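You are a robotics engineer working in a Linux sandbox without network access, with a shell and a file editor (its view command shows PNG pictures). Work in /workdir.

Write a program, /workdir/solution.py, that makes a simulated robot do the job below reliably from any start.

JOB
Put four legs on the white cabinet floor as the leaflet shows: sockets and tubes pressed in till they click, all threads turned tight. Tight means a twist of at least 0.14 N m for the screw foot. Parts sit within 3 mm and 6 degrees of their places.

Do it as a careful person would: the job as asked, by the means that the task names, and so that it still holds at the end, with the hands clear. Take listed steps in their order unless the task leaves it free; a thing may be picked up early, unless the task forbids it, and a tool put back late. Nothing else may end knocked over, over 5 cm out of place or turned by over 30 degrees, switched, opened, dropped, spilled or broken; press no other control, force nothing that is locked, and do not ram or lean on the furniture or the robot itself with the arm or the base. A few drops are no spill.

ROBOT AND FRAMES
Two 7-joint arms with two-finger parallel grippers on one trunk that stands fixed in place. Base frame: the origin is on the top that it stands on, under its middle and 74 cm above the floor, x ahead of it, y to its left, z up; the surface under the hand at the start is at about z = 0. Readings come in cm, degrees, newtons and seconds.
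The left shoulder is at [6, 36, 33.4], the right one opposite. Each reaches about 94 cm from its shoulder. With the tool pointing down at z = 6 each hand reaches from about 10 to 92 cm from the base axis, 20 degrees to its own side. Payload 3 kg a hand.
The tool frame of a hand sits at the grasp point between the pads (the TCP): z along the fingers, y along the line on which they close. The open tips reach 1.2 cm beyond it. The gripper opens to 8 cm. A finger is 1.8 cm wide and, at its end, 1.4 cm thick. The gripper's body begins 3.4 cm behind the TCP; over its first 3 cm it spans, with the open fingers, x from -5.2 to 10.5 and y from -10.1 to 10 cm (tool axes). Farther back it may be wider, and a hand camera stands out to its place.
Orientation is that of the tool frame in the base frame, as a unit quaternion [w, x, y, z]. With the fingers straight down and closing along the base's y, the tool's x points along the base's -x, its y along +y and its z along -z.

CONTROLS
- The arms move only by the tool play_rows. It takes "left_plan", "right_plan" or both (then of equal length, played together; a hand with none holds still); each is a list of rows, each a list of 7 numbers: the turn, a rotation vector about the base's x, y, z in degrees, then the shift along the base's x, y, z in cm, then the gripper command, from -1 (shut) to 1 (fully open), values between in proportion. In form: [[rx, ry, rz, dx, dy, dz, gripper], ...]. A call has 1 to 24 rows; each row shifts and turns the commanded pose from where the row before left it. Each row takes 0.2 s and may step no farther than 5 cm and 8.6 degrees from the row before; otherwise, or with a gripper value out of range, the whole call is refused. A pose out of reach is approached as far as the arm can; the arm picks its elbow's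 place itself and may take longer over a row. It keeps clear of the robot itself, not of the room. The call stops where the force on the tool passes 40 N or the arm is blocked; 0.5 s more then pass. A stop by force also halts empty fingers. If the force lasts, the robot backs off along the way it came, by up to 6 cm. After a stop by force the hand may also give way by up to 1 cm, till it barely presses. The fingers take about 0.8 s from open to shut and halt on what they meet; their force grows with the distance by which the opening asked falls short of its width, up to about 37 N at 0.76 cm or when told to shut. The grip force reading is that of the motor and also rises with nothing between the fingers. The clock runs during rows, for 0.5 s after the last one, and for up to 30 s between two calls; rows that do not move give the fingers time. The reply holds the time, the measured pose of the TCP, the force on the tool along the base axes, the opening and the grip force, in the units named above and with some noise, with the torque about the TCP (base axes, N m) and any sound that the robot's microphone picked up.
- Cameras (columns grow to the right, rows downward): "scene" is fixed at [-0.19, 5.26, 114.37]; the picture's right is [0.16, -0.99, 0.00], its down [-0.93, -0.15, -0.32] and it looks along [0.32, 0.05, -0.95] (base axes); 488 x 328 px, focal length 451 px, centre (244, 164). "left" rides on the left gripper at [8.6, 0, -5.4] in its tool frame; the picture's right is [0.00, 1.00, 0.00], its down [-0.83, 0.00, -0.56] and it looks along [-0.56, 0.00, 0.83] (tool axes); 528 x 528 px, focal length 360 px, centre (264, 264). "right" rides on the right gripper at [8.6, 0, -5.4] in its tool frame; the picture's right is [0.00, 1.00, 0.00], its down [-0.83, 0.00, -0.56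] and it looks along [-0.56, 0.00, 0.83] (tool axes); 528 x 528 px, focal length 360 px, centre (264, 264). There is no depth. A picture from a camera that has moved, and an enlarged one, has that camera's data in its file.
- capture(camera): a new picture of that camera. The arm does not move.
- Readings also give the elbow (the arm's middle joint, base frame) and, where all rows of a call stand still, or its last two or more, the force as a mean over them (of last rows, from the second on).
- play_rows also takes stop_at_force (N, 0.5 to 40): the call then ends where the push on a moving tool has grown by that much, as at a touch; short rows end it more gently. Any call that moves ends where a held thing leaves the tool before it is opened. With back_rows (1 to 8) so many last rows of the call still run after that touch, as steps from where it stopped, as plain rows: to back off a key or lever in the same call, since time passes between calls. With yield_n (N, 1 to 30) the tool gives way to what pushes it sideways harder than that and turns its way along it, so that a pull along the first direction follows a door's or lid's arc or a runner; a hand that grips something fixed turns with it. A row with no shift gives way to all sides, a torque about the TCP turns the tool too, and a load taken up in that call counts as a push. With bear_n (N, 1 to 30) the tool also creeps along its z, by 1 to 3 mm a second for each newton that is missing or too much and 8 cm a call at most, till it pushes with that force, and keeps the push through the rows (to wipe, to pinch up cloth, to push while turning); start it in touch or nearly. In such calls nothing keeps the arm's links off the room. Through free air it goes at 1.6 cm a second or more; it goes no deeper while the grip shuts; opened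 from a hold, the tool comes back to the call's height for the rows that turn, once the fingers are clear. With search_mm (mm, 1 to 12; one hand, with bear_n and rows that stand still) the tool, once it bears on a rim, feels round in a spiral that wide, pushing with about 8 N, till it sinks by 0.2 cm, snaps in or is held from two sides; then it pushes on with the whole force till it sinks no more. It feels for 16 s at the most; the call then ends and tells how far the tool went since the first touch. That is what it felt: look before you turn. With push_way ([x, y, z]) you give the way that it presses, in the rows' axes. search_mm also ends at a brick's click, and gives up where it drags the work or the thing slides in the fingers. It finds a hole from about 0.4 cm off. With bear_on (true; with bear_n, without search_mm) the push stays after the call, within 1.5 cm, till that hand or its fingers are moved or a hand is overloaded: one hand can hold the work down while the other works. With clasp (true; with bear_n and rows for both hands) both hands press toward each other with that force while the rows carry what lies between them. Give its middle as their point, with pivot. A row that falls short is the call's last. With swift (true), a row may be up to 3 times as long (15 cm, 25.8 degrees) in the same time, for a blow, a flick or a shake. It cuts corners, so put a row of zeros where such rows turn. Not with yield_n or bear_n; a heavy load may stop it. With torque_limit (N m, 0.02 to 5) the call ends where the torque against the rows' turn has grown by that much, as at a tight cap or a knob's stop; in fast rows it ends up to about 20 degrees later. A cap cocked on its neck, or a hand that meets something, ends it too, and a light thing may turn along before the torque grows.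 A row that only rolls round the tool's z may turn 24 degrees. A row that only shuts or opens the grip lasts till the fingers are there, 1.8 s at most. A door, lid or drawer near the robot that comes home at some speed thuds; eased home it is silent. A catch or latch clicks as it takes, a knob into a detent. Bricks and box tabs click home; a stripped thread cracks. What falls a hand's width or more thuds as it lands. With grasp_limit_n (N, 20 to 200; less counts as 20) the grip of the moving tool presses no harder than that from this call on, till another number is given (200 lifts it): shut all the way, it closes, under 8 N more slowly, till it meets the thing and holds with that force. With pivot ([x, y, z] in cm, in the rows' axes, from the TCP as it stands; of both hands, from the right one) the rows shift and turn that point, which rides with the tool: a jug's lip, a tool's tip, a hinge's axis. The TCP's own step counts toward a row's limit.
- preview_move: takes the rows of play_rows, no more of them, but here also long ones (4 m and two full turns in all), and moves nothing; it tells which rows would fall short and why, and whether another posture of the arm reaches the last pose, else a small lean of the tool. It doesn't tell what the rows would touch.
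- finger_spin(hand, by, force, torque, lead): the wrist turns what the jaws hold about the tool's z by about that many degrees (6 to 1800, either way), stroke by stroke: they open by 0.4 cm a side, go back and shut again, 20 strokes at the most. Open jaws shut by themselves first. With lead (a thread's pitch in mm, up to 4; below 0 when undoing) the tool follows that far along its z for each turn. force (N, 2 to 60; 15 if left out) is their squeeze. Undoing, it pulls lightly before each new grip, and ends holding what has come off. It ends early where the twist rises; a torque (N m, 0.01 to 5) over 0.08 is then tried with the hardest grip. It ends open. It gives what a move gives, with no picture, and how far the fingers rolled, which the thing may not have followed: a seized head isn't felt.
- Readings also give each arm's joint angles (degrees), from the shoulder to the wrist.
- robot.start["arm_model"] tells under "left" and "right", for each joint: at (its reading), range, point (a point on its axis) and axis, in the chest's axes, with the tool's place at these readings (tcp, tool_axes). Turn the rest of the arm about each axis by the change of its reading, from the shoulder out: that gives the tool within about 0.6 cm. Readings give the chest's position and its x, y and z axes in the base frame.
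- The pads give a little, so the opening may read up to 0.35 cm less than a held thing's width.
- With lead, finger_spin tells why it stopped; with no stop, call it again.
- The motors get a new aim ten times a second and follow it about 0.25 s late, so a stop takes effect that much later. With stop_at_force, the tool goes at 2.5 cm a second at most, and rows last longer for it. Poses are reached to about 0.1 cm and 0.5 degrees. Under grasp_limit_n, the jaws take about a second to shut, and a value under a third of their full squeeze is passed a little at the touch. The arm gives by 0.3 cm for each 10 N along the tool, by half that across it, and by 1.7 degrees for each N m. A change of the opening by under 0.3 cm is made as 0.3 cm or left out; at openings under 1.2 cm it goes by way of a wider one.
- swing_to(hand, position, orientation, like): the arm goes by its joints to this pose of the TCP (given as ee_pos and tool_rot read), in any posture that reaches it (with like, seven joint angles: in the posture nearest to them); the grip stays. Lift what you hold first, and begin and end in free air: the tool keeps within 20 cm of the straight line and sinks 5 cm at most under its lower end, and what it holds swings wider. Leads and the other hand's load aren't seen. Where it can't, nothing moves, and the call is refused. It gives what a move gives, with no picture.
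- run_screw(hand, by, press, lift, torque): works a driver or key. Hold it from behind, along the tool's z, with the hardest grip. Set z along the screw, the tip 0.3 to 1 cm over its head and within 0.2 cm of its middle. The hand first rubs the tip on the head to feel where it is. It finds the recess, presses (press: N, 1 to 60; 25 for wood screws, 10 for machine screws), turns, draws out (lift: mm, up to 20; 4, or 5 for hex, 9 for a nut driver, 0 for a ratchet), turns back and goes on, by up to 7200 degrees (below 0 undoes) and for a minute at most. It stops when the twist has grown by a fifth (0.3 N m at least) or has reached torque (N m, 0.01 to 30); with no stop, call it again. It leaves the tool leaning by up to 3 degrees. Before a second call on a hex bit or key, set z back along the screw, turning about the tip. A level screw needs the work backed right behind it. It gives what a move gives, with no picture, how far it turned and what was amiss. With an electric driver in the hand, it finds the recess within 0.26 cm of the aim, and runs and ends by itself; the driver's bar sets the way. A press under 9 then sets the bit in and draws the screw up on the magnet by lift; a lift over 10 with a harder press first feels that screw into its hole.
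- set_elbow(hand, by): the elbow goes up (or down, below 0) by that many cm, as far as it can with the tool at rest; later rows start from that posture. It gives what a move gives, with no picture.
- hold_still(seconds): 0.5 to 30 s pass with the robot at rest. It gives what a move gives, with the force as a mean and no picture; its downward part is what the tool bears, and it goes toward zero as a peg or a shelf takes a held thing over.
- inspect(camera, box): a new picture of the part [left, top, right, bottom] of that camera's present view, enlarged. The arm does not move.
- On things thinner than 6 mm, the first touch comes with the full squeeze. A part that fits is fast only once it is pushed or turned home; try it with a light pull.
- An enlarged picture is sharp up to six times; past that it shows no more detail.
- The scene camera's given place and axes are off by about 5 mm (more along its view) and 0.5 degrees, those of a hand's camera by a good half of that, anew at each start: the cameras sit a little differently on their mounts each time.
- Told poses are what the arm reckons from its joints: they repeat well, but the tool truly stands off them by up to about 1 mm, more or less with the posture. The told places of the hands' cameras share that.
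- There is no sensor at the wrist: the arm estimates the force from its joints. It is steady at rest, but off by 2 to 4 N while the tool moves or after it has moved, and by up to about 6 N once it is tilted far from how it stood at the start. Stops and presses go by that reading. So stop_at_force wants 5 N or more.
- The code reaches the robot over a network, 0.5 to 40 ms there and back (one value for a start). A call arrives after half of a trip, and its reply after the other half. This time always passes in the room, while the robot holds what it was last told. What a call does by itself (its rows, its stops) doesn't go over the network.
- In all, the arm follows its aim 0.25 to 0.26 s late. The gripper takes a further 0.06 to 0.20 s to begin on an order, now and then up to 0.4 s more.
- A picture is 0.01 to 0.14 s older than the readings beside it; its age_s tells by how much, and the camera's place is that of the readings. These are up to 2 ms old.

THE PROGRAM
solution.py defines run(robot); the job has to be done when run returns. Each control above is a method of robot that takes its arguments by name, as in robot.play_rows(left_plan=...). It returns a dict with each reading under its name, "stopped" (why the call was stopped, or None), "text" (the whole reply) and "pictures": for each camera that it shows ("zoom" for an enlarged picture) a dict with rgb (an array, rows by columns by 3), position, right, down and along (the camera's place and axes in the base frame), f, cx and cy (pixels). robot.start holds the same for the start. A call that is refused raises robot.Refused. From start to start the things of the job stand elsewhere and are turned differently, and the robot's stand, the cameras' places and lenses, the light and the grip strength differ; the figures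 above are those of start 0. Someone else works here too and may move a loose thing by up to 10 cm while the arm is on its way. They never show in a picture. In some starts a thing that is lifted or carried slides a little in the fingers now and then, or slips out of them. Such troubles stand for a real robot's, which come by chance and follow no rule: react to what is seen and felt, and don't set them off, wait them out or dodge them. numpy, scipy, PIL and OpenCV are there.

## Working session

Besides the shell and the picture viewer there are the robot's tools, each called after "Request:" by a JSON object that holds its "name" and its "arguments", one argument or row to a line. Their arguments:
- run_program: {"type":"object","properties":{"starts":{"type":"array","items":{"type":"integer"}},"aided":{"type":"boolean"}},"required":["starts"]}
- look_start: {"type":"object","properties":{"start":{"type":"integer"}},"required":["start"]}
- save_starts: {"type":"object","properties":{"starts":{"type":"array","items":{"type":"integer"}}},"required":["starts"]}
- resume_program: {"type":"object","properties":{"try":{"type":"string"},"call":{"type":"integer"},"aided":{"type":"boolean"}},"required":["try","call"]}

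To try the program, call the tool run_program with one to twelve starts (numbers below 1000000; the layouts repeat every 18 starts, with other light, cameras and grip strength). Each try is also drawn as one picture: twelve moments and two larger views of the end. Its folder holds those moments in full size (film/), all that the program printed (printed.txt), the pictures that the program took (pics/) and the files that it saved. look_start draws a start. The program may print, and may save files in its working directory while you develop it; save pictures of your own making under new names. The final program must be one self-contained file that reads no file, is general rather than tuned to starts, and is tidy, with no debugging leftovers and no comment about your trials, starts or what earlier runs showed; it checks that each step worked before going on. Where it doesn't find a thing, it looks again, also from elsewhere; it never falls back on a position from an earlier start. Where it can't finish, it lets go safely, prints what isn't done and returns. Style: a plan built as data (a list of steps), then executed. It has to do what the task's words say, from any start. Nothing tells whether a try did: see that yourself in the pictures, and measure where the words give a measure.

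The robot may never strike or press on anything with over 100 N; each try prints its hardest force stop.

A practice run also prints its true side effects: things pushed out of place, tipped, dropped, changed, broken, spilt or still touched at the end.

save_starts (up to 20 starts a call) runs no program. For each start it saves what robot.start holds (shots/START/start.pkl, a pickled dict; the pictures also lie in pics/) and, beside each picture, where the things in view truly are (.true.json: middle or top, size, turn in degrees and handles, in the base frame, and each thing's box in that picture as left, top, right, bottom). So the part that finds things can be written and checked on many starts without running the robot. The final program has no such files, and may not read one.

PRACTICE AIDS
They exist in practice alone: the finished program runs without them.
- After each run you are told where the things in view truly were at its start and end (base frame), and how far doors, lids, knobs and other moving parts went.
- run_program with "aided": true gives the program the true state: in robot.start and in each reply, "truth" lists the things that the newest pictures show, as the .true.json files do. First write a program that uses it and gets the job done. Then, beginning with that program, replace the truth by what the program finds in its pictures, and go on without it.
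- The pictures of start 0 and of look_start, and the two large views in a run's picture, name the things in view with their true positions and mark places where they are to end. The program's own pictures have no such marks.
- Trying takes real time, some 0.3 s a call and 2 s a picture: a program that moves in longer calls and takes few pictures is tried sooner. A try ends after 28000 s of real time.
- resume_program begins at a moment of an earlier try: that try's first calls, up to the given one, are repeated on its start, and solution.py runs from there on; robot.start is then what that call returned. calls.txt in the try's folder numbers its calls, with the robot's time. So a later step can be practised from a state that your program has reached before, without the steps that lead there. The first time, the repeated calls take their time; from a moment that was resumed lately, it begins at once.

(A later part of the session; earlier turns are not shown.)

```bash
cd /workdir && sed -n 1830,2279p solution.py
```

```text
    if not seen or BORNE_OUT > fit(seen, views[-1:], space.things(but=part), reaches=(0.4, 0.2),
                                   by_colour=0.5)[1]:
        raise Setback(f'the {part.kind.name} was not recognised from close by')
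    same = (seen.kind is part.kind and length(seen.middle - part.middle) < 0.7
            and alike(part.kind, seen.pose[:3, :3], part.pose[:3, :3], within=12))
    if not same:
        part.kind, part.pose = seen.kind, seen.pose
    for one in near:
        where, quality = fit(one, views, space.things(but=one), reaches=(0.5, 0.3, 0.2))
        if one is part or quality > BORNE_OUT + 0.15:
            one.pose, one.quality = where, quality
            one.pose = grounded(one)
    return same


def slid_poses(kind, where, axes):
    """Poses that a load may have slid or rolled to between the pads."""
    spins = [0.0] if kind.round else [0.0, 25, -25, 50, -50]
    slides, pivots = (0, -0.9, 0.9), (0.0, -14, 14)
    for along, across, pivot, spin in itertools.product(slides, slides, pivots, spins):
        yield pose(where[:3, 3] + axes @ [along, 0, across],
                   turn(axes[:, 1], pivot) @ where[:3, :3] @ turn(UP, spin))


def look_at_load(space, arm):
    """Correct the hold by a picture, for a part may have slid or turned between the pads.

    The answer tells by how much the part's ends stand off where they were thought to be.
    """
    view, part = take_view(space, arm), arm.load
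    arm.check_load()
    axes = arm.tool[:3, :3] @ frame_from(arm.gripped[:3, 2] * [1, 0, 1] + 1e-3 * X, Y)
    fits = functools.partial(best_fits, part.kind, [view], space.things(), axes=axes)
    starts = shifted(arm.tool @ arm.gripped, 0.18 * ROUND_ABOUT @ axes.T)
    where, quality = fits(starts, HELD_DOUBT, (0.25, 0.2))[0]
    slid = False
    if quality < 0.9:
        rough = fits(slid_poses(part.kind, where, axes), SLID_DOUBT, (0.7,))
        rival = fits([start for start, _ in rough[:8]], SLID_DOUBT, (0.4, 0.2))[0]
        if slid := rival[1] > quality + 0.15:
            where, quality = rival
    if quality < BORNE_OUT:
        raise Setback(f'the {part.kind.name} was not recognised in the fingers')
    # The jaws centre what they hold, and short of a slide the grasp tells as much as the picture.
    # How far the part has rolled about its axis, only the picture tells.
    shift, rotation = difference(arm.gripped, np.linalg.inv(arm.tool) @ where)
    share, axis = 1 if slid else 0.6, arm.gripped[:3, 2]
    rotation = share * rotation + (1 - share) * (rotation @ axis) * axis
    turned = Rotation.from_rotvec(rotation, degrees=True).as_matrix() @ arm.gripped[:3, :3]
    hold = pose(arm.gripped[:3, 3] + share * shift * [1, 0, 1], turned)
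    moved = length(place_points(hold - arm.hold, part.kind.points)).max()
    part.pose, arm.hold, arm.gripped = arm.tool @ hold, hold, hold if slid else arm.gripped
    return moved


# --------------------------------------------------------------------------------------------
# Taking a part and putting it down
# --------------------------------------------------------------------------------------------

AWKWARD = 9.0       # a grasp that costs more is weighed against laying the part down anew
DOUBTFUL = 13.0     # one that costs still more, against a skewed grasp and against a shove
DETOUR = 5.0        # what it costs if the part has to be taken up once more
SKEWS = (-40, -20, 20, 40)


def choose_grasp(space, parts, kind, places):
    """The best way to bring one of some parts to its place, or else into the open, or None."""
    def straight(arm, part):
        return part.kind is kind and plan_grasp(space, arm, part, places)

    def aside(arm, part, skews=(0,)):
        return plan_grasp(space, arm, part, *resting_places(space, arm, part), skews, False)

    def askew(arm, part):
        return part.kind is TUBE and aside(arm, part, SKEWS)

    best = None
    for plan, good_enough in ((straight, AWKWARD), (aside, DOUBTFUL), (askew, DOUBTFUL),
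                              (functools.partial(plan_shove, space), np.inf)):
        grasps = [best, *itertools.starmap(plan, itertools.product(space.arms, parts))]
        best = min(filter(None, grasps), default=None,
                   key=lambda grasp: grasp.cost + DETOUR * (not grasp.fitting))
        if best and best.cost < good_enough:
            break
    return best


def next_grasp(space, kind, places):
    """A grasp on what lies on the place, else on a part of the kind, else on what hems one in."""
    def within(gap, where, shape):
        points = place_points(where, shape.points)
        return [part for part in space.loose() if clearance(part.solids(), points).min() < gap]

    spare = len(LEGS) - len(space.fitted([kind]))
    wanted = sorted(space.loose([kind]), key=lambda part: -part.quality)[:spare]
    if not wanted:
        raise Setback(f'no {kind.name} was found')
    first = within(1.0, places[0], kind) or wanted
    for parts in (first, within(3.5, first[0].pose, first[0].kind)):
        grasp = choose_grasp(space, parts, kind, places)
        if grasp:
            return grasp
    raise Setback(f'no {kind.name} lies so that it can be grasped')


def reach_for(space, kind, places):
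    """Choose a part, make sure of how it lies, and bring an open hand before it."""
    grasp = next_grasp(space, kind, places)
    part, views = grasp.part, look_closely(space, grasp.arm, grasp.part)
    recognise(space, part, views)
    for _ in range(3):
        grasp = choose_grasp(space, [part], kind, places)
        if not grasp:
            break
        space.travel(grasp.arm, grasp.posture)
        grasp.arm.open_to(8)
        views = views[-2:] + [take_view(space, grasp.arm)]
        if recognise(space, part, views):
            return grasp
    raise Setback(f'no grasp was found for the {part.kind.name} as it lies')


def shove(space, grasp):
    """Push a part into the open with shut fingers, and see where it has gone."""
    arm, start = grasp.arm, grasp.part.pose @ grasp.tool
    space.misses.append(start)
    arm.open_to(0)
    if not arm.move(start, stop_at_force=10):
        arm.move(shifted(start, grasp.stroke), pace=0.3, stop_at_force=10)
    arm.move(backed_off(arm.tool, STAND_OFF))
    arm.open_to(8)
    survey(space)


def draw_back(arm, opening):
    """Open the fingers and draw them back along themselves."""
    arm.open_to(opening)
    arm.load = None
    arm.move(backed_off(arm.tool, STAND_OFF))


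def pick_up(space, grasp):
    arm, part = grasp.arm, grasp.part
    goal = part.pose @ grasp.tool
    arm.move(backed_off(goal, STAND_OFF - 1))
    arm.open_to(grasp.opening)
    if not arm.move(goal, stop_at_force=10):
        arm.settle_at(goal, within=0.08)
    if arm.is_at(goal, 0.5):
        arm.open_to(0)
    if abs(arm.opening - grasp.width) > 0.45:
        space.misses.append(goal)
        draw_back(arm, grasp.opening)
        raise Setback(f'the fingers did not close on the {part.kind.name} as planned')
    arm.load, arm.hold, arm.gripped = part, grasp.hold, grasp.hold
    arm.move(shifted(arm.tool, LIFT * UP), stop_at_force=20)
    if arm.opening < EMPTY_OPENING:
        space.misses.append(goal)
    arm.check_load()


def carry(space, arm, targets, costs=0.0):
    """Bring the load above the best of some poses, and give that pose."""
    for _ in range(4):
        found = plan_release(space, arm, arm.load, arm.hold, arm.opening, targets, costs)
        if not found:
            break
        space.travel(arm, found[2])
        if look_at_load(space, arm) < 0.7:
            return found[1]
    raise Setback(f'the {arm.load.kind.name} cannot be put down as it is held')


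def holding_at(arm, target, height):
    """The tool's pose that has the load some cm above a pose."""
    return shifted(target, height * UP) @ np.linalg.inv(arm.hold)


def lay_aside(space, arm):
    """Lay the load down where there is room all round it."""
    target = carry(space, arm, *resting_places(space, arm, arm.load))
    arm.move(holding_at(arm, target, 1.5))
    arm.move(holding_at(arm, target, -0.3), pace=0.2, stop_at_force=5)
    arm.check_load()
    arm.load.layings += 1
    draw_back(arm, arm.opening + LET_GO)


# --------------------------------------------------------------------------------------------
# Fitting a part
# --------------------------------------------------------------------------------------------

def offsets_from(places, where):
    """How far a pose is aside of a place and above it, and turned against the nearest one."""
    shift = (where[:3, 3] - places[0, :3, 3]) @ places[0, :3, :3]
    tilted = angle_between(where[:3, 2], places[0, :3, 2])
    turned = length(difference(places, where)[1]).min()
    return length(shift[:2]), shift[2], tilted if len(places) > 2 else turned


def stands_in(places, part, leeway=1.0):
    """Whether a part has gone into its place, be it fast or not."""
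    _, above, turned = offsets_from(places, part.pose)
    aside = offsets_from(places, pose(part.tip))[0]
    return above < part.kind.entry - 0.3 and max(aside / 0.6, -above / 0.6, turned / 14) < leeway


def clicks(space):
    """How many more joints have clicked home than popped open during the present step."""
    heard = ' '.join(space.sounds)
    return heard.count('snap') + heard.count('click') - heard.count('pop')


def push_in(arm, places, target):
    """Lower the load, feel for the hole if it meets a rim, and push it straight in."""
    part, kind = arm.load, arm.load.kind
    arm.move(holding_at(arm, target, kind.loose - 0.3), pace=0.25, stop_at_force=6)
    arm.check_load()
    if offsets_from(places, part.pose)[1] > 0.55 * kind.entry:
        arm.play(np.zeros((3, 6)), bear_n=10, search_mm=4, push_way=[0, 0, -1])
        arm.check_load()
    # A tilted part would bind, so it is set upright over the spot that its tip has found.
    found = shifted(target, (part.tip - target[:3, 3]) * [1, 1, 0])
    arm.move(holding_at(arm, found, offsets_from(places, part.pose)[1]))
    if stands_in(places, part):
        arm.move(holding_at(arm, found, kind.loose - 1.7), pace=0.12, stop_at_force=kind.push)
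    arm.check_load()


def put_in(space, arm, places):
    """Put the load into its place, and push it home if it will go.

    What may have gone in part of the way is let go: if it binds, a pull would lift the floor.
    """
    part, kind, target = arm.load, arm.load.kind, carry(space, arm, places)
    for _ in range(3):
        arm.move(holding_at(arm, target, kind.entry + 0.8))
        if look_at_load(space, arm) < 0.2:
            break
    arm.settle_at(holding_at(arm, target, kind.entry + 0.6))
    push_in(arm, places, target)
    part.fitted, space.vain_presses = kind.snaps and clicks(space) > 0, 0
    if not part.fitted:
        with contextlib.suppress(Setback):
            look_at_load(space, arm)
        if not stands_in(places, part, leeway=2):
            arm.move(shifted(arm.tool, (kind.entry + 2) * UP))
            raise Setback(f'the {kind.name} did not go into its place')
    draw_back(arm, arm.opening + LET_GO)
    part.pose = shifted(target, 0 if part.fitted else kind.loose * UP)
    return part


def stand_over(space, part, places):
    """Bring a hand, fingers down, above a part that stands in its place, and look at it."""
    top = places[0, :3, 3] + (part.kind.loose + part.kind.points[:, 2].max()) * UP
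    tools = pose(top + (STAND_OFF - 1) * UP, tool_rotation(SPINS[::3]))
    for arm in sorted(space.arms, key=lambda arm: -arm.chain.side * top[1]):
        found = space.best_posture(arm, tools, onward=[shifted(tools, -STAND_OFF * UP)])
        if found:
            break
    else:
        raise Setback(f'no hand can be brought over the {part.kind.name}')
    space.travel(arm, found[2][0])
    arm.open_to(8)
    check_in_place(space, part, places, [take_view(space, arm)])
    return arm


def in_line(place, height, tool):
    """The tool's pose some cm up a place's axis, fingers down it, rolled about as it is now."""
    axis = place[:3, 2]
    return pose(place[:3, 3] + height * axis, frame_from(-axis, tool[:3, 0])[:, [1, 2, 0]])


def check_in_place(space, part, places, views):
    part.pose, part.quality = fit(part, views, space.things(but=part), STANDING_DOUBT, by_colour=0)
    if part.quality < BORNE_OUT or not stands_in(places, part):
        raise Setback(f'the {part.kind.name} was not seen standing in its place')


def press_home(space, part, places):
    """Press on a part's rim with the fingertips, harder each time, till the leg has clicked."""
    arm = stand_over(space, part, places)
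    radius, rim = part.kind.mouths[0]
    above = in_line(places[0], rim + 3.5, arm.tool)
    arm.open_to(2 * radius - 0.7)
    for pace in (0.12, 0.25, 0.4):
        arm.settle_at(above, within=0.08)
        arm.move(backed_off(above, -3), pace=0.3, stop_at_force=6)
        arm.move(backed_off(arm.tool, -2.4), pace=pace, stop_at_force=40)
        arm.move(above)
        if home := clicks(space) >= int(part.kind.snaps):
            break
    arm.move(backed_off(above, 4))
    if not home:
        space.vain_presses += part.kind.snaps
        raise Setback(f'the press on the {part.kind.name} brought no click')


def turn_down(arm):
    """Turn what stands between the jaws for a turn and a half; tell whether it has come tight."""
    reply = arm.call('finger_spin', hand=arm.name, by=540, lead=10 * THREAD_PITCH,
                     torque=TIGHTENING_TORQUE)
    return 'rose to the torque' in reply['text']


def screw_tight(space, part, places):
    """Turn a foot down by its head till the twist rises, and see that it is right down.

    The elbow wanders as the wrist works, so the arm takes its stand anew between rounds.
    """
    width, _, head, _ = part.kind.grips[0]
    for _ in range(5):
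        arm = stand_over(space, part, places)
        above = np.clip(offsets_from(places, part.pose)[1], 0, part.kind.loose)
        goal = in_line(places[0], head + PAD_MIDDLE + above, arm.tool)
        arm.open_to(width + 2)
        if not arm.move(goal, stop_at_force=10):
            arm.settle_at(goal)
        tight = arm.is_at(goal) and turn_down(arm)
        part.pose = shifted(part.pose, np.clip((arm.tool - goal)[2, 3], -above, 0) * UP)
        draw_back(arm, width + 2.5)
        if tight:
            break
    check_in_place(space, part, places, [take_view(space, arm)])
    if not tight or offsets_from(places, part.pose)[1] > 0.45:
        raise Setback('the foot has not been turned right down and tight')
    if clicks(space) < 0:
        press_home(space, part, places)


def fit_part(space, kind, leg, fasten):
    """Bring a part of some kind to a leg, unless one stands there already, and make it fast.

    One that stands there but has twice been pressed in vain is taken out and put in anew.
    """
    places = homes(space, kind, leg)
    standing = [part for part in space.loose([kind]) if stands_in(places, part)]
    part = standing[0] if standing and space.vain_presses < 2 else None
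    for _ in range(0 if part else 6):
        grasp = reach_for(space, kind, places)
        if grasp.stroke is not None:
            shove(space, grasp)
            continue
        pick_up(space, grasp)
        if grasp.fitting:
            part = put_in(space, grasp.arm, places)
            break
        lay_aside(space, grasp.arm)
    if not part:
        raise Setback(f'no {kind.name} came to lie so that it can be fitted')
    if not part.fitted:
        fasten(space, part, places)
        turned = length(difference(places, part.pose)[1])
        part.pose, part.fitted = places[np.argmin(turned)], True


# --------------------------------------------------------------------------------------------
# The plan
# --------------------------------------------------------------------------------------------

SIGHT_DOUBT = 0.15


def sits_right(space, part, leg, views):
    where, quality = fit(part, views, space.things(but=part), STANDING_DOUBT, by_colour=0)
    aside, above, turned = offsets_from(homes(space, part.kind, leg), where)
    return quality > BORNE_OUT and max(aside, abs(above)) < 0.3 + SIGHT_DOUBT and turned < 6


def check_leg(space, leg):
    """Measure how the parts of a leg sit, from low enough to see under the foot's head."""
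    parts = {part.kind: part for part in space.fitted()
             if stands_in(homes(space, part.kind, leg), part)}
    views = []
    for view in itertools.islice(views_round(space, space.arm_by(leg), parts[TUBE], (44, 52)), 5):
        views.append(view)
        if len(views) > 1 and all(sits_right(space, part, leg, views) for part in parts.values()):
            return
    raise Setback('a part of the leg was not seen to sit right')


def free_hands(space):
    """Lay down whatever a hand holds; where there is no better place, right below it."""
    for arm in space.arms:
        try:
            if arm.load:
                lay_aside(space, arm)
        except TROUBLES:
            if arm.load:
                arm.move(shifted(arm.tool, -arm.tool[2, 3] * UP), stop_at_force=6)
                draw_back(arm, arm.opening + LET_GO)


def withdraw(space):
    free_hands(space)
    for arm in sorted(space.arms, key=lambda arm: -np.abs(arm.joints - PARKED).max()):
        space.park(arm)


@dataclass
class Step:
    name: str
    action: object
    arguments: tuple = ()


PLAN = [
    Step('find the cabinet floor and the parts', take_bearings),
    *(Step(f'press in the {name} socket', fit_part, (SOCKET, leg, press_home))
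      for name, leg in LEGS.items()),
    *(Step(f'press in the {name} tube', fit_part, (TUBE, leg, press_home))
      for name, leg in LEGS.items()),
    *(Step(f'screw in the {name} foot', fit_part, (FOOT, leg, screw_tight))
      for name, leg in LEGS.items()),
    *(Step(f'check the {name} leg', check_leg, (leg,)) for name, leg in LEGS.items()),
]
ATTEMPTS = 10
TROUBLES = (Setback, ValueError)    # the latter comes of a picture with nothing to go by


def carry_out(space, step):
    """Try a step till it has worked; after a setback, begin with empty hands and a fresh look."""
    space.sounds.clear()
    for attempt in range(ATTEMPTS):
        try:
            if attempt and space.parts:
                free_hands(space)
                survey(space)
            step.action(space, *step.arguments)
            return True
        except TROUBLES as setback:
            print(f'Setback in "{step.name}": {setback}.')
    return False


def run(robot):
    space, to_do = Workspace(robot), list(PLAN)
    while to_do and carry_out(space, to_do[0]):
        to_do.pop(0)
    not_done = [step.name for step in to_do]
    try:
        withdraw(space)
    except TROUBLES as setback:
        not_done.append(f'draw the arms back ({setback})')
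    if not_done:
        print(f'Not done: {"; ".join(not_done)}.')
    else:
        print('All four legs are fitted and tight.')
```

```bash
cd /workdir && cmp solution.py solution_052.py && echo same && python -m py_compile solution.py && echo compiled && grep -c "truth" solution.py; awk 'length>100' solution.py | wc -l; ls runs | tail -3; pgrep -af python | head
```

```text
same
compiled
0
0
051_start263
051_start264
051_start265
```

Request:
{"name": "run_program", "arguments": {
  "starts": [266,267,268,269,270,271,272,273,274,275,276,277],
  "aided": false
}}

```text
start 266: the program ran to its end; ended at 1893 s after 960 calls; force stops 1, the hardest at 43 N; side effects: none; picture: runs/052_start266/film.png
truly, at the start (base frame, cm): leg socket middle [28.0, 36.5, 3.8], turned -90.0 degrees; leg socket middle [40.5, 55.4, 2.8], turned 54.0 degrees; leg socket middle [35.0, -32.2, 2.8], turned -25.0 degrees; leg socket middle [19.5, -23.4, 3.6], turned -7.0 degrees; leg tube middle [38.0, 36.5, 5.6], turned -90.0 degrees; leg tube middle [38.0, -12.5, 5.6], turned -90.0 degrees; leg tube middle [51.2, -27.8, 3.2], turned -54.0 degrees; screw foot middle [46.7, 36.5, 3.8], turned -90.0 degrees; screw foot middle [50.6, 51.4, 3.8], turned -4.0 degrees; screw foot middle [47.6, -15.7, 3.8], turned 58.0 degrees; screw foot middle [43.8, -33.6, 1.9], turned -179.0 degrees; leg leaflet middle [65.4, 12.8, 13.3], turned -93.0 degrees; cabinet floor middle [33.7, 12.0, 2.4], turned -90.0 degrees; leg kit board middle [35.5, 12.0, 1.8], turned -90.0 degrees
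truly, at the end (base frame, cm): leg socket middle [26.2, 23.5, 4.3], turned -90.0 degrees; leg socket middle [41.2, 0.5, 4.3], turned -90.0 degrees; leg socket middle [41.2, 23.5, 4.3], turned -90.0 degrees; leg socket middle [26.2, 0.5, 4.3], turned -90.0 degrees; leg tube middle [41.2, 23.5, 8.3], turned -73.0 degrees; leg tube middle [26.2, 0.5, 8.3], turned 60.0 degrees; leg tube middle [41.2, 0.5, 8.3], turned -90.0 degrees; leg tube middle [26.2, 23.5, 8.3], turned -73.0 degrees; screw foot middle [41.2, 23.5, 11.7], turned -117.0 degrees; screw foot middle [41.2, 0.5, 11.7], turned -83.0 degrees; screw foot middle [26.2, 23.5, 11.7], turned 131.0 degrees; screw foot middle [26.2, 0.5, 11.7], turned 123.0 degrees
Setback in "press in the far left tube": the tube slipped out of the fingers.
Setback in "press in the near right tube": the tube slipped out of the fingers.
Setback in "screw in the far right foot": a foot no longer lies where it was seen.
Setback in "screw in the near left foot": the foot slipped out of the fingers.
All four legs are fitted and tight.

start 267: the program ran to its end; ended at 1498 s after 700 calls; force stops 1, the hardest at 42 N; side effects: none; picture: runs/052_start267/film.png
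truly, at the start (base frame, cm): leg socket middle [30.1, 55.2, 2.8], turned 166.0 degrees; leg socket middle [23.8, -13.0, 3.8], turned -2.0 degrees; leg socket middle [21.2, -24.5, 3.5], turned -6.0 degrees; leg tube middle [43.8, 42.2, 3.2], turned 119.0 degrees; leg tube middle [34.1, 69.3, 1.7], turned 121.0 degrees; leg tube middle [39.8, -18.1, 3.2], turned 58.0 degrees; leg tube middle [48.5, -28.4, 3.2], turned 137.0 degrees; screw foot middle [46.7, 36.5, 3.8], turned -90.0 degrees; screw foot middle [49.4, 54.3, 3.8], turned 173.0 degrees; screw foot middle [47.2, -17.6, 3.8], turned -41.0 degrees; screw foot middle [39.3, -28.7, 3.8], turned 90.0 degrees; leg leaflet middle [65.5, 14.3, 13.3], turned -88.0 degrees; cabinet floor middle [33.7, 12.0, 2.4], turned -90.0 degrees; leg kit board middle [35.5, 12.0, 1.8], turned -90.0 degrees
truly, at the end (base frame, cm): leg socket middle [26.2, 23.5, 4.3], turned -90.0 degrees; leg socket middle [41.2, 23.5, 4.3], turned 90.0 degrees; leg socket middle [41.2, 0.5, 4.3], turned 90.0 degrees; leg socket middle [26.2, 0.5, 4.3], turned -90.0 degrees; leg tube middle [26.2, 23.5, 8.3], turned -140.0 degrees; leg tube middle [41.2, 23.5, 8.3], turned -117.0 degrees; leg tube middle [26.2, 0.5, 8.3], turned -19.0 degrees; leg tube middle [41.2, 0.5, 8.3], turned 124.0 degrees; screw foot middle [26.2, 0.5, 11.7], turned -180.0 degrees; screw foot middle [41.2, 23.5, 11.7], turned 144.0 degrees; screw foot middle [41.2, 0.5, 11.7], turned -41.0 degrees; screw foot middle [26.2, 23.5, 11.7], turned 107.0 degrees
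All four legs are fitted and tight.

start 268: the program ran to its end; ended at 1458 s after 675 calls; force stops 0; side effects: none; picture: runs/052_start268/film.png
truly, at the start (base frame, cm): leg socket middle [28.0, 36.5, 3.8], turned -90.0 degrees; leg socket middle [28.0, 47.0, 3.8], turned -90.0 degrees; leg socket middle [18.0, -22.4, 2.8], turned 16.0 degrees; leg socket middle [30.8, -29.9, 2.9], turned -7.0 degrees; leg tube middle [38.0, 36.5, 5.6], turned -90.0 degrees; leg tube middle [63.5, 40.2, 1.7], turned 8.0 degrees; leg tube middle [38.0, -12.5, 5.6], turned -90.0 degrees; leg tube middle [39.2, -27.0, 3.2], turned 71.0 degrees; screw foot middle [45.2, 32.4, 3.8], turned -180.0 degrees; screw foot middle [49.2, 51.4, 3.8], turned 174.0 degrees; screw foot middle [46.7, -12.5, 3.8], turned -90.0 degrees; screw foot middle [48.1, -29.7, 3.8], turned 131.0 degrees; leg leaflet middle [65.4, 10.5, 13.3], turned -91.0 degrees; cabinet floor middle [33.7, 12.0, 2.4], turned -90.0 degrees; leg kit board middle [35.5, 12.0, 1.8], turned -90.0 degrees
truly, at the end (base frame, cm): leg socket middle [41.2, 23.5, 4.3], turned -90.0 degrees; leg socket middle [26.2, 0.5, 4.3], turned -90.0 degrees; leg socket middle [26.2, 23.5, 4.3], turned -90.0 degrees; leg socket middle [41.2, 0.5, 4.3], turned -90.0 degrees; leg tube middle [41.2, 23.5, 8.3], turned -120.0 degrees; leg tube middle [26.2, 0.5, 8.3], turned -85.0 degrees; leg tube middle [41.2, 0.5, 8.3], turned -90.0 degrees; leg tube middle [26.2, 23.5, 8.3], turned -74.0 degrees; screw foot middle [26.2, 0.5, 11.7], turned 151.0 degrees; screw foot middle [41.2, 23.5, 11.7], turned 100.0 degrees; screw foot middle [41.2, 0.5, 11.7], turned -59.0 degrees; screw foot middle [26.2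, 23.5, 11.7], turned 166.0 degrees
All four legs are fitted and tight.

start 269: the program ran to its end; ended at 1804 s after 916 calls; force stops 0; side effects: none; picture: runs/052_start269/film.png
truly, at the start (base frame, cm): leg socket middle [28.0, 36.5, 3.8], turned -90.0 degrees; leg socket middle [28.0, 47.0, 3.8], turned -90.0 degrees; leg socket middle [24.5, -16.2, 3.5], turned 75.0 degrees; leg socket middle [22.4, -25.7, 3.5], turned -158.0 degrees; leg tube middle [38.0, 36.5, 5.6], turned -90.0 degrees; leg tube middle [46.6, 52.3, 3.2], turned -42.0 degrees; leg tube middle [33.8, -8.2, 3.2], turned 167.0 degrees; leg tube middle [38.0, -23.0, 5.6], turned -90.0 degrees; screw foot middle [46.7, 36.5, 3.8], turned -90.0 degrees; screw foot middle [62.2, 45.2, 2.3], turned 41.0 degrees; screw foot middle [45.7, -19.5, 3.8], turned 62.0 degrees; screw foot middle [41.6, -30.5, 3.8], turned -37.0 degrees; leg leaflet middle [64.5, 12.2, 13.3], turned -89.0 degrees; cabinet floor middle [33.7, 12.0, 2.4], turned -90.0 degrees; leg kit board middle [35.5, 12.0, 1.8], turned -90.0 degrees
truly, at the end (base frame, cm): leg socket middle [41.2, 0.5, 4.3], turned -90.0 degrees; leg socket middle [26.2, 23.5, 4.3], turned -90.0 degrees; leg socket middle [41.2, 23.5, 4.3], turned -90.0 degrees; leg socket middle [26.2, 0.5, 4.3], turned 90.0 degrees; leg tube middle [41.2, 23.5, 8.3], turned -120.0 degrees; leg tube middle [26.2, 23.5, 8.3], turned -90.0 degrees; leg tube middle [26.2, 0.5, 8.3], turned -17.0 degrees; leg tube middle [41.2, 0.5, 8.3], turned -75.0 degrees; screw foot middle [41.2, 23.5, 11.7], turned -120.0 degrees; screw foot middle [26.2, 0.5, 11.7], turned -55.0 degrees; screw foot middle [41.2, 0.5, 11.7], turned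 63.0 degrees; screw foot middle [26.2, 23.5, 11.7], turned -37.0 degrees
Setback in "press in the far right socket": the socket slipped out of the fingers.
Setback in "press in the near right tube": the fingers did not close on the tube as planned.
Setback in "press in the near right tube": the fingers did not close on the tube as planned.
All four legs are fitted and tight.

start 270: the program ran to its end; ended at 1654 s after 841 calls; force stops 2, the hardest at 42 N; side effects: none; picture: runs/052_start270/film.png
truly, at the start (base frame, cm): leg socket middle [28.0, 36.5, 3.8], turned -90.0 degrees; leg socket middle [30.6, 54.7, 3.6], turned -80.0 degrees; leg socket middle [28.0, -12.5, 3.8], turned -90.0 degrees; leg socket middle [21.6, -31.5, 2.8], turned -142.0 degrees; leg tube middle [39.7, 41.2, 3.2], turned -91.0 degrees; leg tube middle [49.4, 52.1, 3.2], turned -163.0 degrees; leg tube middle [35.3, -8.2, 3.2], turned 72.0 degrees; leg tube middle [38.0, -30.7, 3.2], turned 118.0 degrees; screw foot middle [46.7, 36.5, 3.8], turned -90.0 degrees; screw foot middle [50.4, 44.5, 3.8], turned -137.0 degrees; screw foot middle [49.9, -8.6, 3.8], turned 95.0 degrees; screw foot middle [47.2, -27.0, 3.8], turned 122.0 degrees; leg leaflet middle [65.3, 14.8, 13.3], turned -90.0 degrees; cabinet floor middle [33.7, 12.0, 2.4], turned -90.0 degrees; leg kit board middle [35.5, 12.0, 1.8], turned -90.0 degrees
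truly, at the end (base frame, cm): leg socket middle [26.2, 23.5, 4.3], turned -90.0 degrees; leg socket middle [41.2, 23.5, 4.3], turned -90.0 degrees; leg socket middle [41.2, 0.5, 4.3], turned -90.0 degrees; leg socket middle [26.2, 0.5, 4.3], turned 90.0 degrees; leg tube middle [26.2, 0.5, 8.3], turned -117.0 degrees; leg tube middle [41.2, 0.5, 8.3], turned -169.0 degrees; leg tube middle [26.2, 23.5, 8.3], turned -66.0 degrees; leg tube middle [41.2, 23.5, 8.3], turned -120.0 degrees; screw foot middle [26.2, 23.5, 11.7], turned -44.0 degrees; screw foot middle [41.2, 0.5, 11.7], turned 164.0 degrees; screw foot middle [26.2, 0.5, 11.7], turned -143.0 degrees; screw foot middle [41.2, 23.5, 11.7], turned -126.0 degrees
Setback in "screw in the far right foot": a foot no longer lies where it was seen.
All four legs are fitted and tight.

start 271: the program ran to its end; ended at 1493 s after 693 calls; force stops 1, the hardest at 43 N; side effects: none; picture: runs/052_start271/film.png
truly, at the start (base frame, cm): leg socket middle [28.0, 36.5, 3.8], turned -90.0 degrees; leg socket middle [28.0, 47.0, 3.8], turned -90.0 degrees; leg socket middle [31.2, -18.3, 3.5], turned -115.0 degrees; leg socket middle [19.6, -22.7, 2.8], turned 114.0 degrees; leg tube middle [38.0, 36.5, 5.6], turned -90.0 degrees; leg tube middle [46.8, 53.1, 3.2], turned 73.0 degrees; leg tube middle [39.3, -17.3, 3.2], turned 75.0 degrees; leg tube middle [39.9, -27.0, 3.2], turned 86.0 degrees; screw foot middle [49.9, 37.1, 3.8], turned 11.0 degrees; screw foot middle [50.8, 45.8, 3.8], turned 81.0 degrees; screw foot middle [46.1, -9.3, 3.8], turned -10.0 degrees; screw foot middle [61.5, -25.4, 2.3], turned -67.0 degrees; leg leaflet middle [65.3, 18.6, 13.3], turned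 -88.0 degrees; leg kit board middle [35.5, 12.0, 1.8], turned -90.0 degrees; cabinet floor middle [33.7, 12.0, 2.4], turned -90.0 degrees
truly, at the end (base frame, cm): leg socket middle [26.2, 23.5, 4.3], turned -90.0 degrees; leg socket middle [26.2, 0.5, 4.3], turned -90.0 degrees; leg socket middle [41.2, 0.5, 4.3], turned -90.0 degrees; leg socket middle [41.2, 23.5, 4.3], turned 90.0 degrees; leg tube middle [41.2, 0.5, 8.3], turned -165.0 degrees; leg tube middle [26.2, 23.5, 8.3], turned -81.0 degrees; leg tube middle [26.2, 0.5, 8.3], turned -90.0 degrees; leg tube middle [41.2, 23.5, 8.3], turned -167.0 degrees; screw foot middle [26.2, 23.5, 11.7], turned -170.0 degrees; screw foot middle [41.2, 23.5, 11.7], turned 97.0 degrees; screw foot middle [41.2, 0.5, 11.7], turned 21.0 degrees; screw foot middle [26.2, 0.5, 11.7], turned -2.0 degrees
All four legs are fitted and tight.

start 272: the program ran to its end; ended at 1687 s after 804 calls; force stops 1, the hardest at 46 N; side effects: none; picture: runs/052_start272/film.png
truly, at the start (base frame, cm): leg socket middle [23.0, 26.5, 3.8], turned -90.0 degrees; leg socket middle [25.6, 44.5, 3.6], turned -88.0 degrees; leg socket middle [24.9, -44.0, 2.0], turned -74.0 degrees; leg socket middle [26.3, -30.7, 3.8], turned 33.0 degrees; leg tube middle [34.9, 30.7, 3.2], turned -144.0 degrees; leg tube middle [2.1, -22.6, 1.7], turned -162.0 degrees; leg tube middle [37.8, -30.7, 3.2], turned 157.0 degrees; screw foot middle [41.7, 26.5, 3.8], turned -90.0 degrees; screw foot middle [46.0, 34.0, 3.8], turned -25.0 degrees; screw foot middle [41.7, -22.5, 3.8], turned -90.0 degrees; screw foot middle [49.4, -40.1, 1.9], turned 55.0 degrees; leg leaflet middle [60.7, 0.2, 13.3], turned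 -92.0 degrees; cabinet floor middle [28.7, 2.0, 2.4], turned -90.0 degrees; leg kit board middle [30.5, 2.0, 1.8], turned -90.0 degrees
truly, at the end (base frame, cm): leg socket middle [36.2, 13.5, 4.3], turned -90.0 degrees; leg socket middle [21.2, 13.5, 4.3], turned -90.0 degrees; leg socket middle [21.2, -9.5, 4.3], turned -90.0 degrees; leg socket middle [36.2, -9.5, 4.3], turned 90.0 degrees; leg tube middle [36.2, -9.5, 8.3], turned 111.0 degrees; leg tube middle [21.2, 13.5, 8.3], turned -180.0 degrees; leg tube middle [36.2, 13.5, 8.3], turned -90.0 degrees; screw foot middle [36.2, 13.5, 11.7], turned -104.0 degrees; screw foot middle [21.2, 13.5, 11.7], turned 51.0 degrees; screw foot middle [36.2, -9.5, 11.7], turned -74.0 degrees; screw foot middle [21.2, -9.5, 11.7], turned -100.0 degrees
All four legs are fitted and tight.

start 273: the program ran to its end; ended at 1393 s after 640 calls; force stops 0; side effects: none; picture: runs/052_start273/film.png
truly, at the start (base frame, cm): leg socket middle [28.0, 36.5, 3.8], turned -90.0 degrees; leg socket middle [28.0, 47.0, 3.8], turned -90.0 degrees; leg socket middle [17.0, -16.6, 2.0], turned -179.0 degrees; leg socket middle [32.6, -20.8, 3.8], turned -128.0 degrees; leg tube middle [46.9, 40.4, 3.2], turned -85.0 degrees; leg tube middle [44.0, 53.3, 3.2], turned 171.0 degrees; leg tube middle [38.0, -12.5, 5.6], turned -90.0 degrees; leg tube middle [44.8, -29.8, 3.2], turned 75.0 degrees; screw foot middle [42.0, 33.6, 3.8], turned -141.0 degrees; screw foot middle [51.6, 52.8, 3.8], turned -140.0 degrees; screw foot middle [30.3, -9.4, 3.8], turned 161.0 degrees; screw foot middle [42.5, -22.8, 3.8], turned -86.0 degrees; leg leaflet middle [65.6, 9.7, 13.3], turned -93.0 degrees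; cabinet floor middle [33.7, 12.0, 2.4], turned -90.0 degrees; leg kit board middle [35.5, 12.0, 1.8], turned -90.0 degrees
truly, at the end (base frame, cm): leg socket middle [26.2, 23.5, 4.3], turned -90.0 degrees; leg socket middle [26.2, 0.5, 4.3], turned -90.0 degrees; leg socket middle [41.2, 23.5, 4.3], turned 90.0 degrees; leg socket middle [41.2, 0.5, 4.3], turned -90.0 degrees; leg tube middle [26.2, 0.5, 8.3], turned -9.0 degrees; leg tube middle [41.2, 23.5, 8.3], turned 45.0 degrees; leg tube middle [41.2, 0.5, 8.3], turned -90.0 degrees; leg tube middle [26.2, 23.5, 8.3], turned -46.0 degrees; screw foot middle [26.2, 23.5, 11.7], turned -125.0 degrees; screw foot middle [26.2, 0.5, 11.7], turned 132.0 degrees; screw foot middle [41.2, 23.5, 11.7], turned -139.0 degrees; screw foot middle [41.2, 0.5, 11.7], turned -100.0 degrees
All four legs are fitted and tight.

start 274: the program ran to its end; ended at 2119 s after 1130 calls; force stops 1, the hardest at 41 N; side effects: none; picture: runs/052_start274/film.png
truly, at the start (base frame, cm): leg socket middle [28.0, 36.5, 3.8], turned -90.0 degrees; leg socket middle [29.6, 55.9, 2.8], turned -114.0 degrees; leg socket middle [17.6, -14.0, 2.8], turned 144.0 degrees; leg socket middle [23.6, -29.2, 3.5], turned 103.0 degrees; leg tube middle [49.1, 40.2, 3.2], turned -124.0 degrees; leg tube middle [38.9, 53.1, 3.2], turned -117.0 degrees; leg tube middle [33.9, -10.2, 5.6], turned 151.0 degrees; leg tube middle [38.0, -23.0, 5.6], turned -90.0 degrees; screw foot middle [46.1, 33.2, 3.8], turned -98.0 degrees; screw foot middle [49.4, 53.6, 3.8], turned -40.0 degrees; screw foot middle [41.6, -16.2, 3.8], turned 140.0 degrees; screw foot middle [49.7, -20.6, 3.8], turned 88.0 degrees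; leg leaflet middle [65.7, 10.2, 13.3], turned -89.0 degrees; cabinet floor middle [33.7, 12.0, 2.4], turned -90.0 degrees; leg kit board middle [35.5, 12.0, 1.8], turned -90.0 degrees
truly, at the end (base frame, cm): leg socket middle [26.2, 23.5, 4.3], turned -90.0 degrees; leg socket middle [41.2, 23.5, 4.3], turned -90.0 degrees; leg socket middle [41.2, 0.5, 4.3], turned 90.0 degrees; leg socket middle [26.2, 0.5, 4.3], turned 90.0 degrees; leg tube middle [26.2, 23.5, 8.3], turned -118.0 degrees; leg tube middle [41.2, 23.5, 8.3], turned -75.0 degrees; leg tube middle [26.2, 0.5, 8.3], turned 165.0 degrees; leg tube middle [41.2, 0.5, 8.3], turned -46.0 degrees; screw foot middle [26.2, 23.5, 11.7], turned -37.0 degrees; screw foot middle [26.2, 0.5, 11.7], turned -83.0 degrees; screw foot middle [41.2, 0.5, 11.7], turned 142.0 degrees; screw foot middle [41.2, 23.5, 11.7], turned 134.0 degrees
Setback in "press in the far right socket": the left arm was stopped on its way: stopped (left hand): the force on the tool passed its limit at 41 N (the readings are from after the stop); the commanded pose is now the measured one.
Setback in "press in the near right tube": no tube was found.
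All four legs are fitted and tight.

start 275: the program ran to its end; ended at 1900 s after 966 calls; force stops 2, the hardest at 45 N; side effects: none; picture: runs/052_start275/film.png
truly, at the start (base frame, cm): leg socket middle [28.0, 26.5, 3.8], turned -90.0 degrees; leg socket middle [29.8, 44.9, 2.8], turned 6.0 degrees; leg socket middle [18.4, -27.6, 2.8], turned -112.0 degrees; leg socket middle [28.6, -40.3, 2.8], turned 39.0 degrees; leg tube middle [38.4, 33.0, 3.2], turned 87.0 degrees; leg tube middle [22.6, 43.2, 3.2], turned 30.0 degrees; leg tube middle [38.0, -22.5, 5.6], turned -90.0 degrees; leg tube middle [38.0, -33.0, 5.6], turned -90.0 degrees; screw foot middle [42.8, 25.6, 3.8], turned -162.0 degrees; screw foot middle [44.5, 42.9, 3.8], turned -77.0 degrees; screw foot middle [46.7, -22.5, 3.8], turned -90.0 degrees; screw foot middle [49.6, -40.4, 3.8], turned -13.0 degrees; leg leaflet middle [65.5, 2.2, 13.3], turned -93.0 degrees
truly, at the end (base frame, cm): leg socket middle [41.2, -9.5, 4.3], turned -90.0 degrees; leg socket middle [26.2, 13.5, 4.3], turned 90.0 degrees; leg socket middle [26.2, -9.5, 4.3], turned -90.0 degrees; leg socket middle [41.2, 13.5, 4.3], turned 90.0 degrees; leg tube middle [26.2, 13.5, 8.3], turned -30.0 degrees; leg tube middle [26.2, -9.5, 8.3], turned 40.0 degrees; leg tube middle [41.2, -9.5, 8.3], turned -75.0 degrees; leg tube middle [41.2, 13.5, 8.3], turned 15.0 degrees; screw foot middle [26.2, 13.5, 11.7], turned -144.0 degrees; screw foot middle [41.2, 13.5, 11.7], turned -91.0 degrees; screw foot middle [41.2, -9.5, 11.7], turned -93.0 degrees; screw foot middle [26.2, -9.5, 11.7], turned 34.0 degrees
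Setback in "press in the near right tube": the tube slipped out of the fingers.
Setback in "screw in the far right foot": the foot cannot be put down as it is held.
Setback in "screw in the far left foot": the foot cannot be put down as it is held.
All four legs are fitted and tight.

start 276: the program ran to its end; ended at 1721 s after 864 calls; force stops 1, the hardest at 42 N; side effects: none; picture: runs/052_start276/film.png
truly, at the start (base frame, cm): leg socket middle [28.0, 31.5, 3.8], turned -90.0 degrees; leg socket middle [28.0, 42.0, 3.8], turned -90.0 degrees; leg socket middle [27.5, -37.1, 2.8], turned 36.0 degrees; leg socket middle [27.6, -23.3, 3.5], turned 115.0 degrees; leg tube middle [38.0, 31.5, 5.6], turned -90.0 degrees; leg tube middle [25.2, 48.8, 3.2], turned 95.0 degrees; leg tube middle [38.0, -17.5, 5.6], turned -90.0 degrees; leg tube middle [43.8, -34.0, 3.2], turned -116.0 degrees; screw foot middle [46.7, 31.5, 3.8], turned -90.0 degrees; screw foot middle [40.0, 58.4, 2.3], turned -56.0 degrees; screw foot middle [43.7, -20.1, 3.8], turned 0.0 degrees; screw foot middle [50.8, -28.7, 3.8], turned 113.0 degrees; leg leaflet middle [65.5, 2.2, 13.3], turned -89.0 degrees; cabinet floor middle [33.7, 7.0, 2.4], turned -90.0 degrees; leg kit board middle [35.5, 7.0, 1.8], turned -90.0 degrees
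truly, at the end (base frame, cm): leg socket middle [41.2, -4.5, 4.3], turned -90.0 degrees; leg socket middle [26.2, 18.5, 4.3], turned -90.0 degrees; leg socket middle [26.2, -4.5, 4.3], turned -90.0 degrees; leg socket middle [41.2, 18.5, 4.3], turned 90.0 degrees; leg tube middle [41.2, 18.5, 8.3], turned -105.0 degrees; leg tube middle [26.2, -4.5, 8.3], turned -93.0 degrees; leg tube middle [41.2, -4.5, 8.3], turned -90.0 degrees; leg tube middle [26.2, 18.5, 8.3], turned -75.0 degrees; screw foot middle [26.2, 18.5, 11.7], turned -118.0 degrees; screw foot middle [26.2, -4.5, 11.7], turned -41.0 degrees; screw foot middle [41.2, 18.5, 11.7], turned 14.0 degrees; screw foot middle [41.2, -4.5, 11.7], turned -171.0 degrees
Setback in "press in the far left socket": the socket slipped out of the fingers.
Setback in "press in the near left socket": the socket slipped out of the fingers.
All four legs are fitted and tight.

start 277: the program ran to its end; ended at 1462 s after 668 calls; force stops 1, the hardest at 44 N; side effects: none; picture: runs/052_start277/film.png
truly, at the start (base frame, cm): leg socket middle [28.0, 16.5, 3.8], turned -90.0 degrees; leg socket middle [33.4, 34.4, 3.6], turned -105.0 degrees; leg socket middle [19.4, -41.3, 3.6], turned 170.0 degrees; leg socket middle [24.6, -50.6, 3.6], turned 87.0 degrees; leg tube middle [48.7, 22.9, 3.2], turned -89.0 degrees; leg tube middle [38.0, 27.0, 5.6], turned -90.0 degrees; leg tube middle [26.3, -27.7, 3.2], turned -97.0 degrees; leg tube middle [38.0, -43.0, 5.6], turned -90.0 degrees; screw foot middle [45.3, 13.4, 3.8], turned 11.0 degrees; screw foot middle [49.5, 31.6, 3.8], turned 8.0 degrees; screw foot middle [49.9, -32.9, 3.8], turned -112.0 degrees; screw foot middle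 [42.4, -50.7, 3.8], turned 14.0 degrees; leg leaflet middle [64.6, -10.1, 13.3], turned -92.0 degrees; cabinet floor middle [33.7, -8.0, 2.4], turned -90.0 degrees; leg kit board middle [35.5, -8.0, 1.8], turned -90.0 degrees
truly, at the end (base frame, cm): leg socket middle [41.2, -19.5, 4.3], turned -90.0 degrees; leg socket middle [41.2, 3.5, 4.3], turned -90.0 degrees; leg socket middle [26.2, -19.5, 4.3], turned -90.0 degrees; leg socket middle [26.2, 3.5, 4.3], turned 90.0 degrees; leg tube middle [26.2, 3.5, 8.3], turned -60.0 degrees; leg tube middle [41.2, -19.5, 8.3], turned 165.0 degrees; leg tube middle [26.2, -19.5, 8.3], turned 14.0 degrees; leg tube middle [41.2, 3.5, 8.3], turned -75.0 degrees; screw foot middle [26.2, 3.5, 11.7], turned 41.0 degrees; screw foot middle [41.2, -19.5, 11.7], turned -9.0 degrees; screw foot middle [41.2, 3.5, 11.7], turned -35.0 degrees; screw foot middle [26.2, -19.5, 11.7], turned 134.0 degrees
All four legs are fitted and tight.
```

View /workdir/runs/052_start274/film.png

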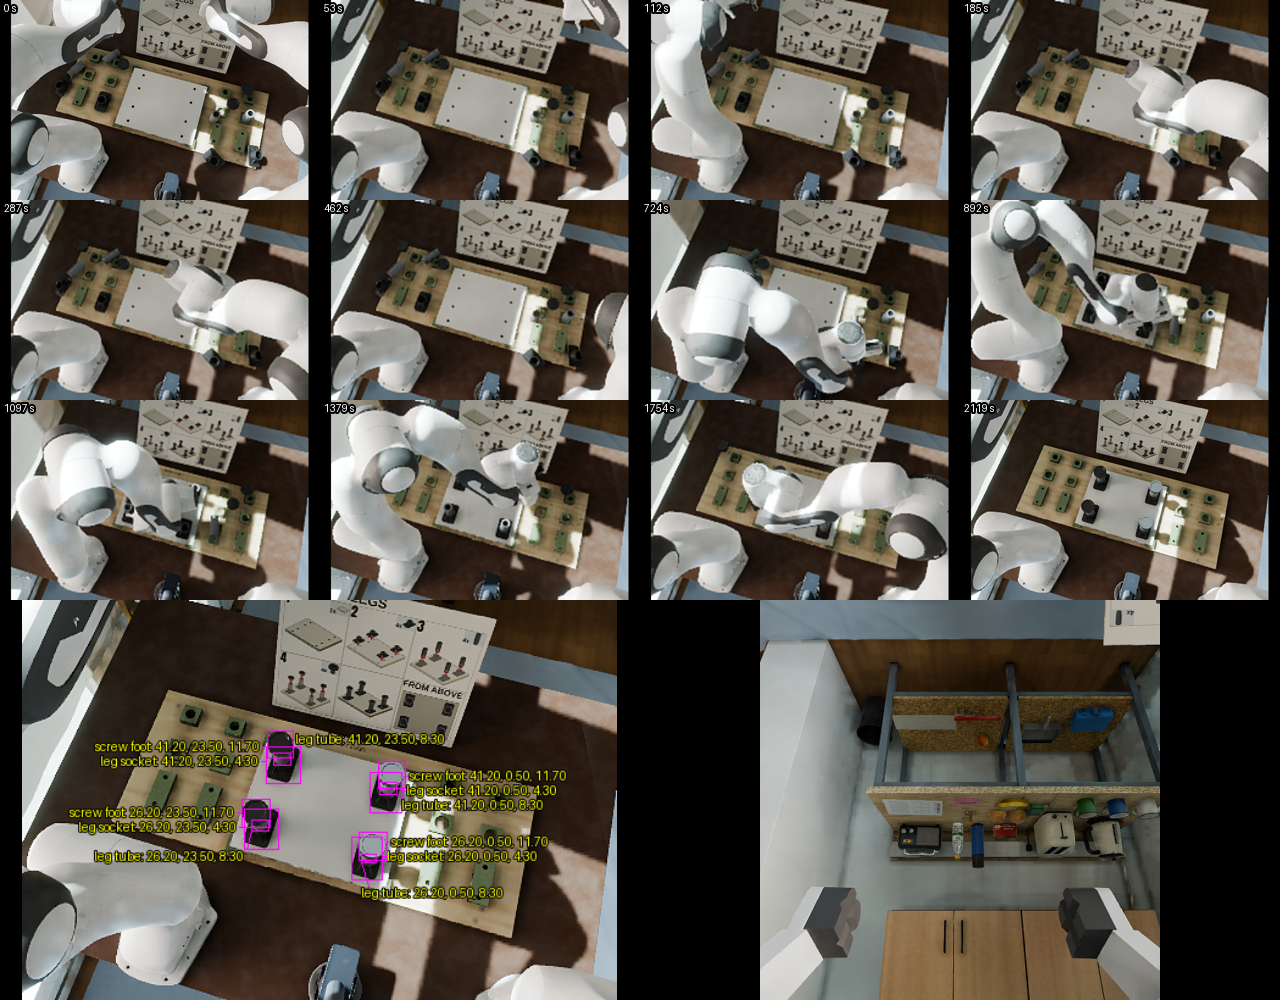

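View /workdir/runs/052_start272/film.png

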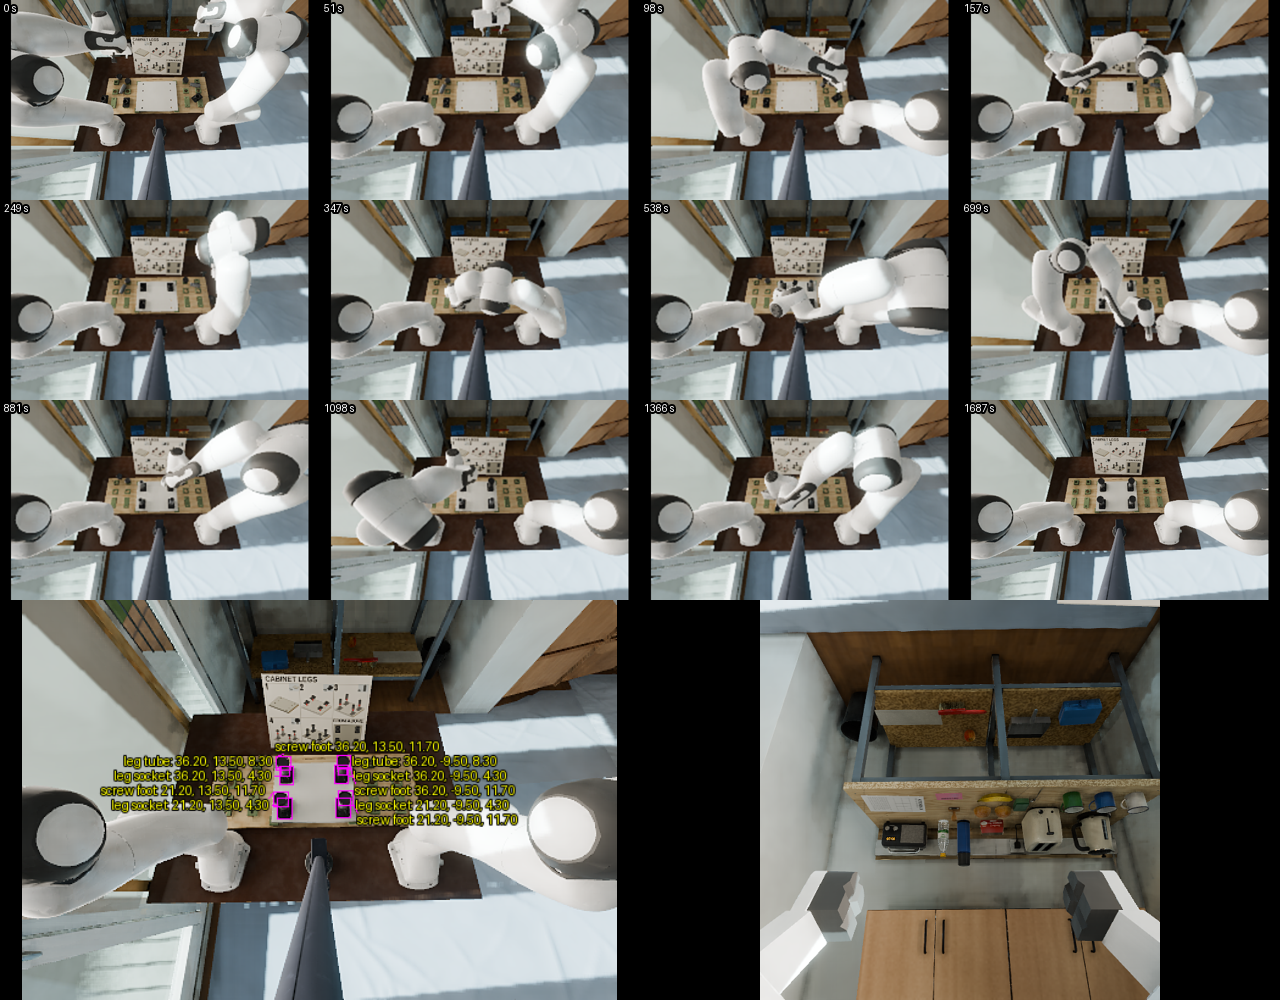

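```bash
cd /workdir && ls runs/052_start274 runs/052_start274/film && cat runs/052_start274/printed.txt && grep -n -i "stop" runs/052_start274/calls.txt | cut -c1-260 | head -20; head -5 runs/052_start274/calls.txt | cut -c1-300
```

```text
runs/052_start274:
calls.txt
film
film.png
pics
printed.txt
solution.py

runs/052_start274/film:
00_0s.png
01_53s.png
02_112s.png
03_185s.png
04_287s.png
05_462s.png
06_724s.png
07_892s.png
08_1097s.png
09_1379s.png
10_1754s.png
11_2119s.png
Setback in "press in the far right socket": the left arm was stopped on its way: stopped (left hand): the force on the tool passed its limit at 41 N (the readings are from after the stop); the commanded pose is now the measured one.
Setback in "press in the near right tube": no tube was found.
All four legs are fitted and tight.
1 5.0 s play_rows
2 10.8 s play_rows
3 13.6 s swing_to
4 15.6 s swing_to
5 16.7 s hold_still
```

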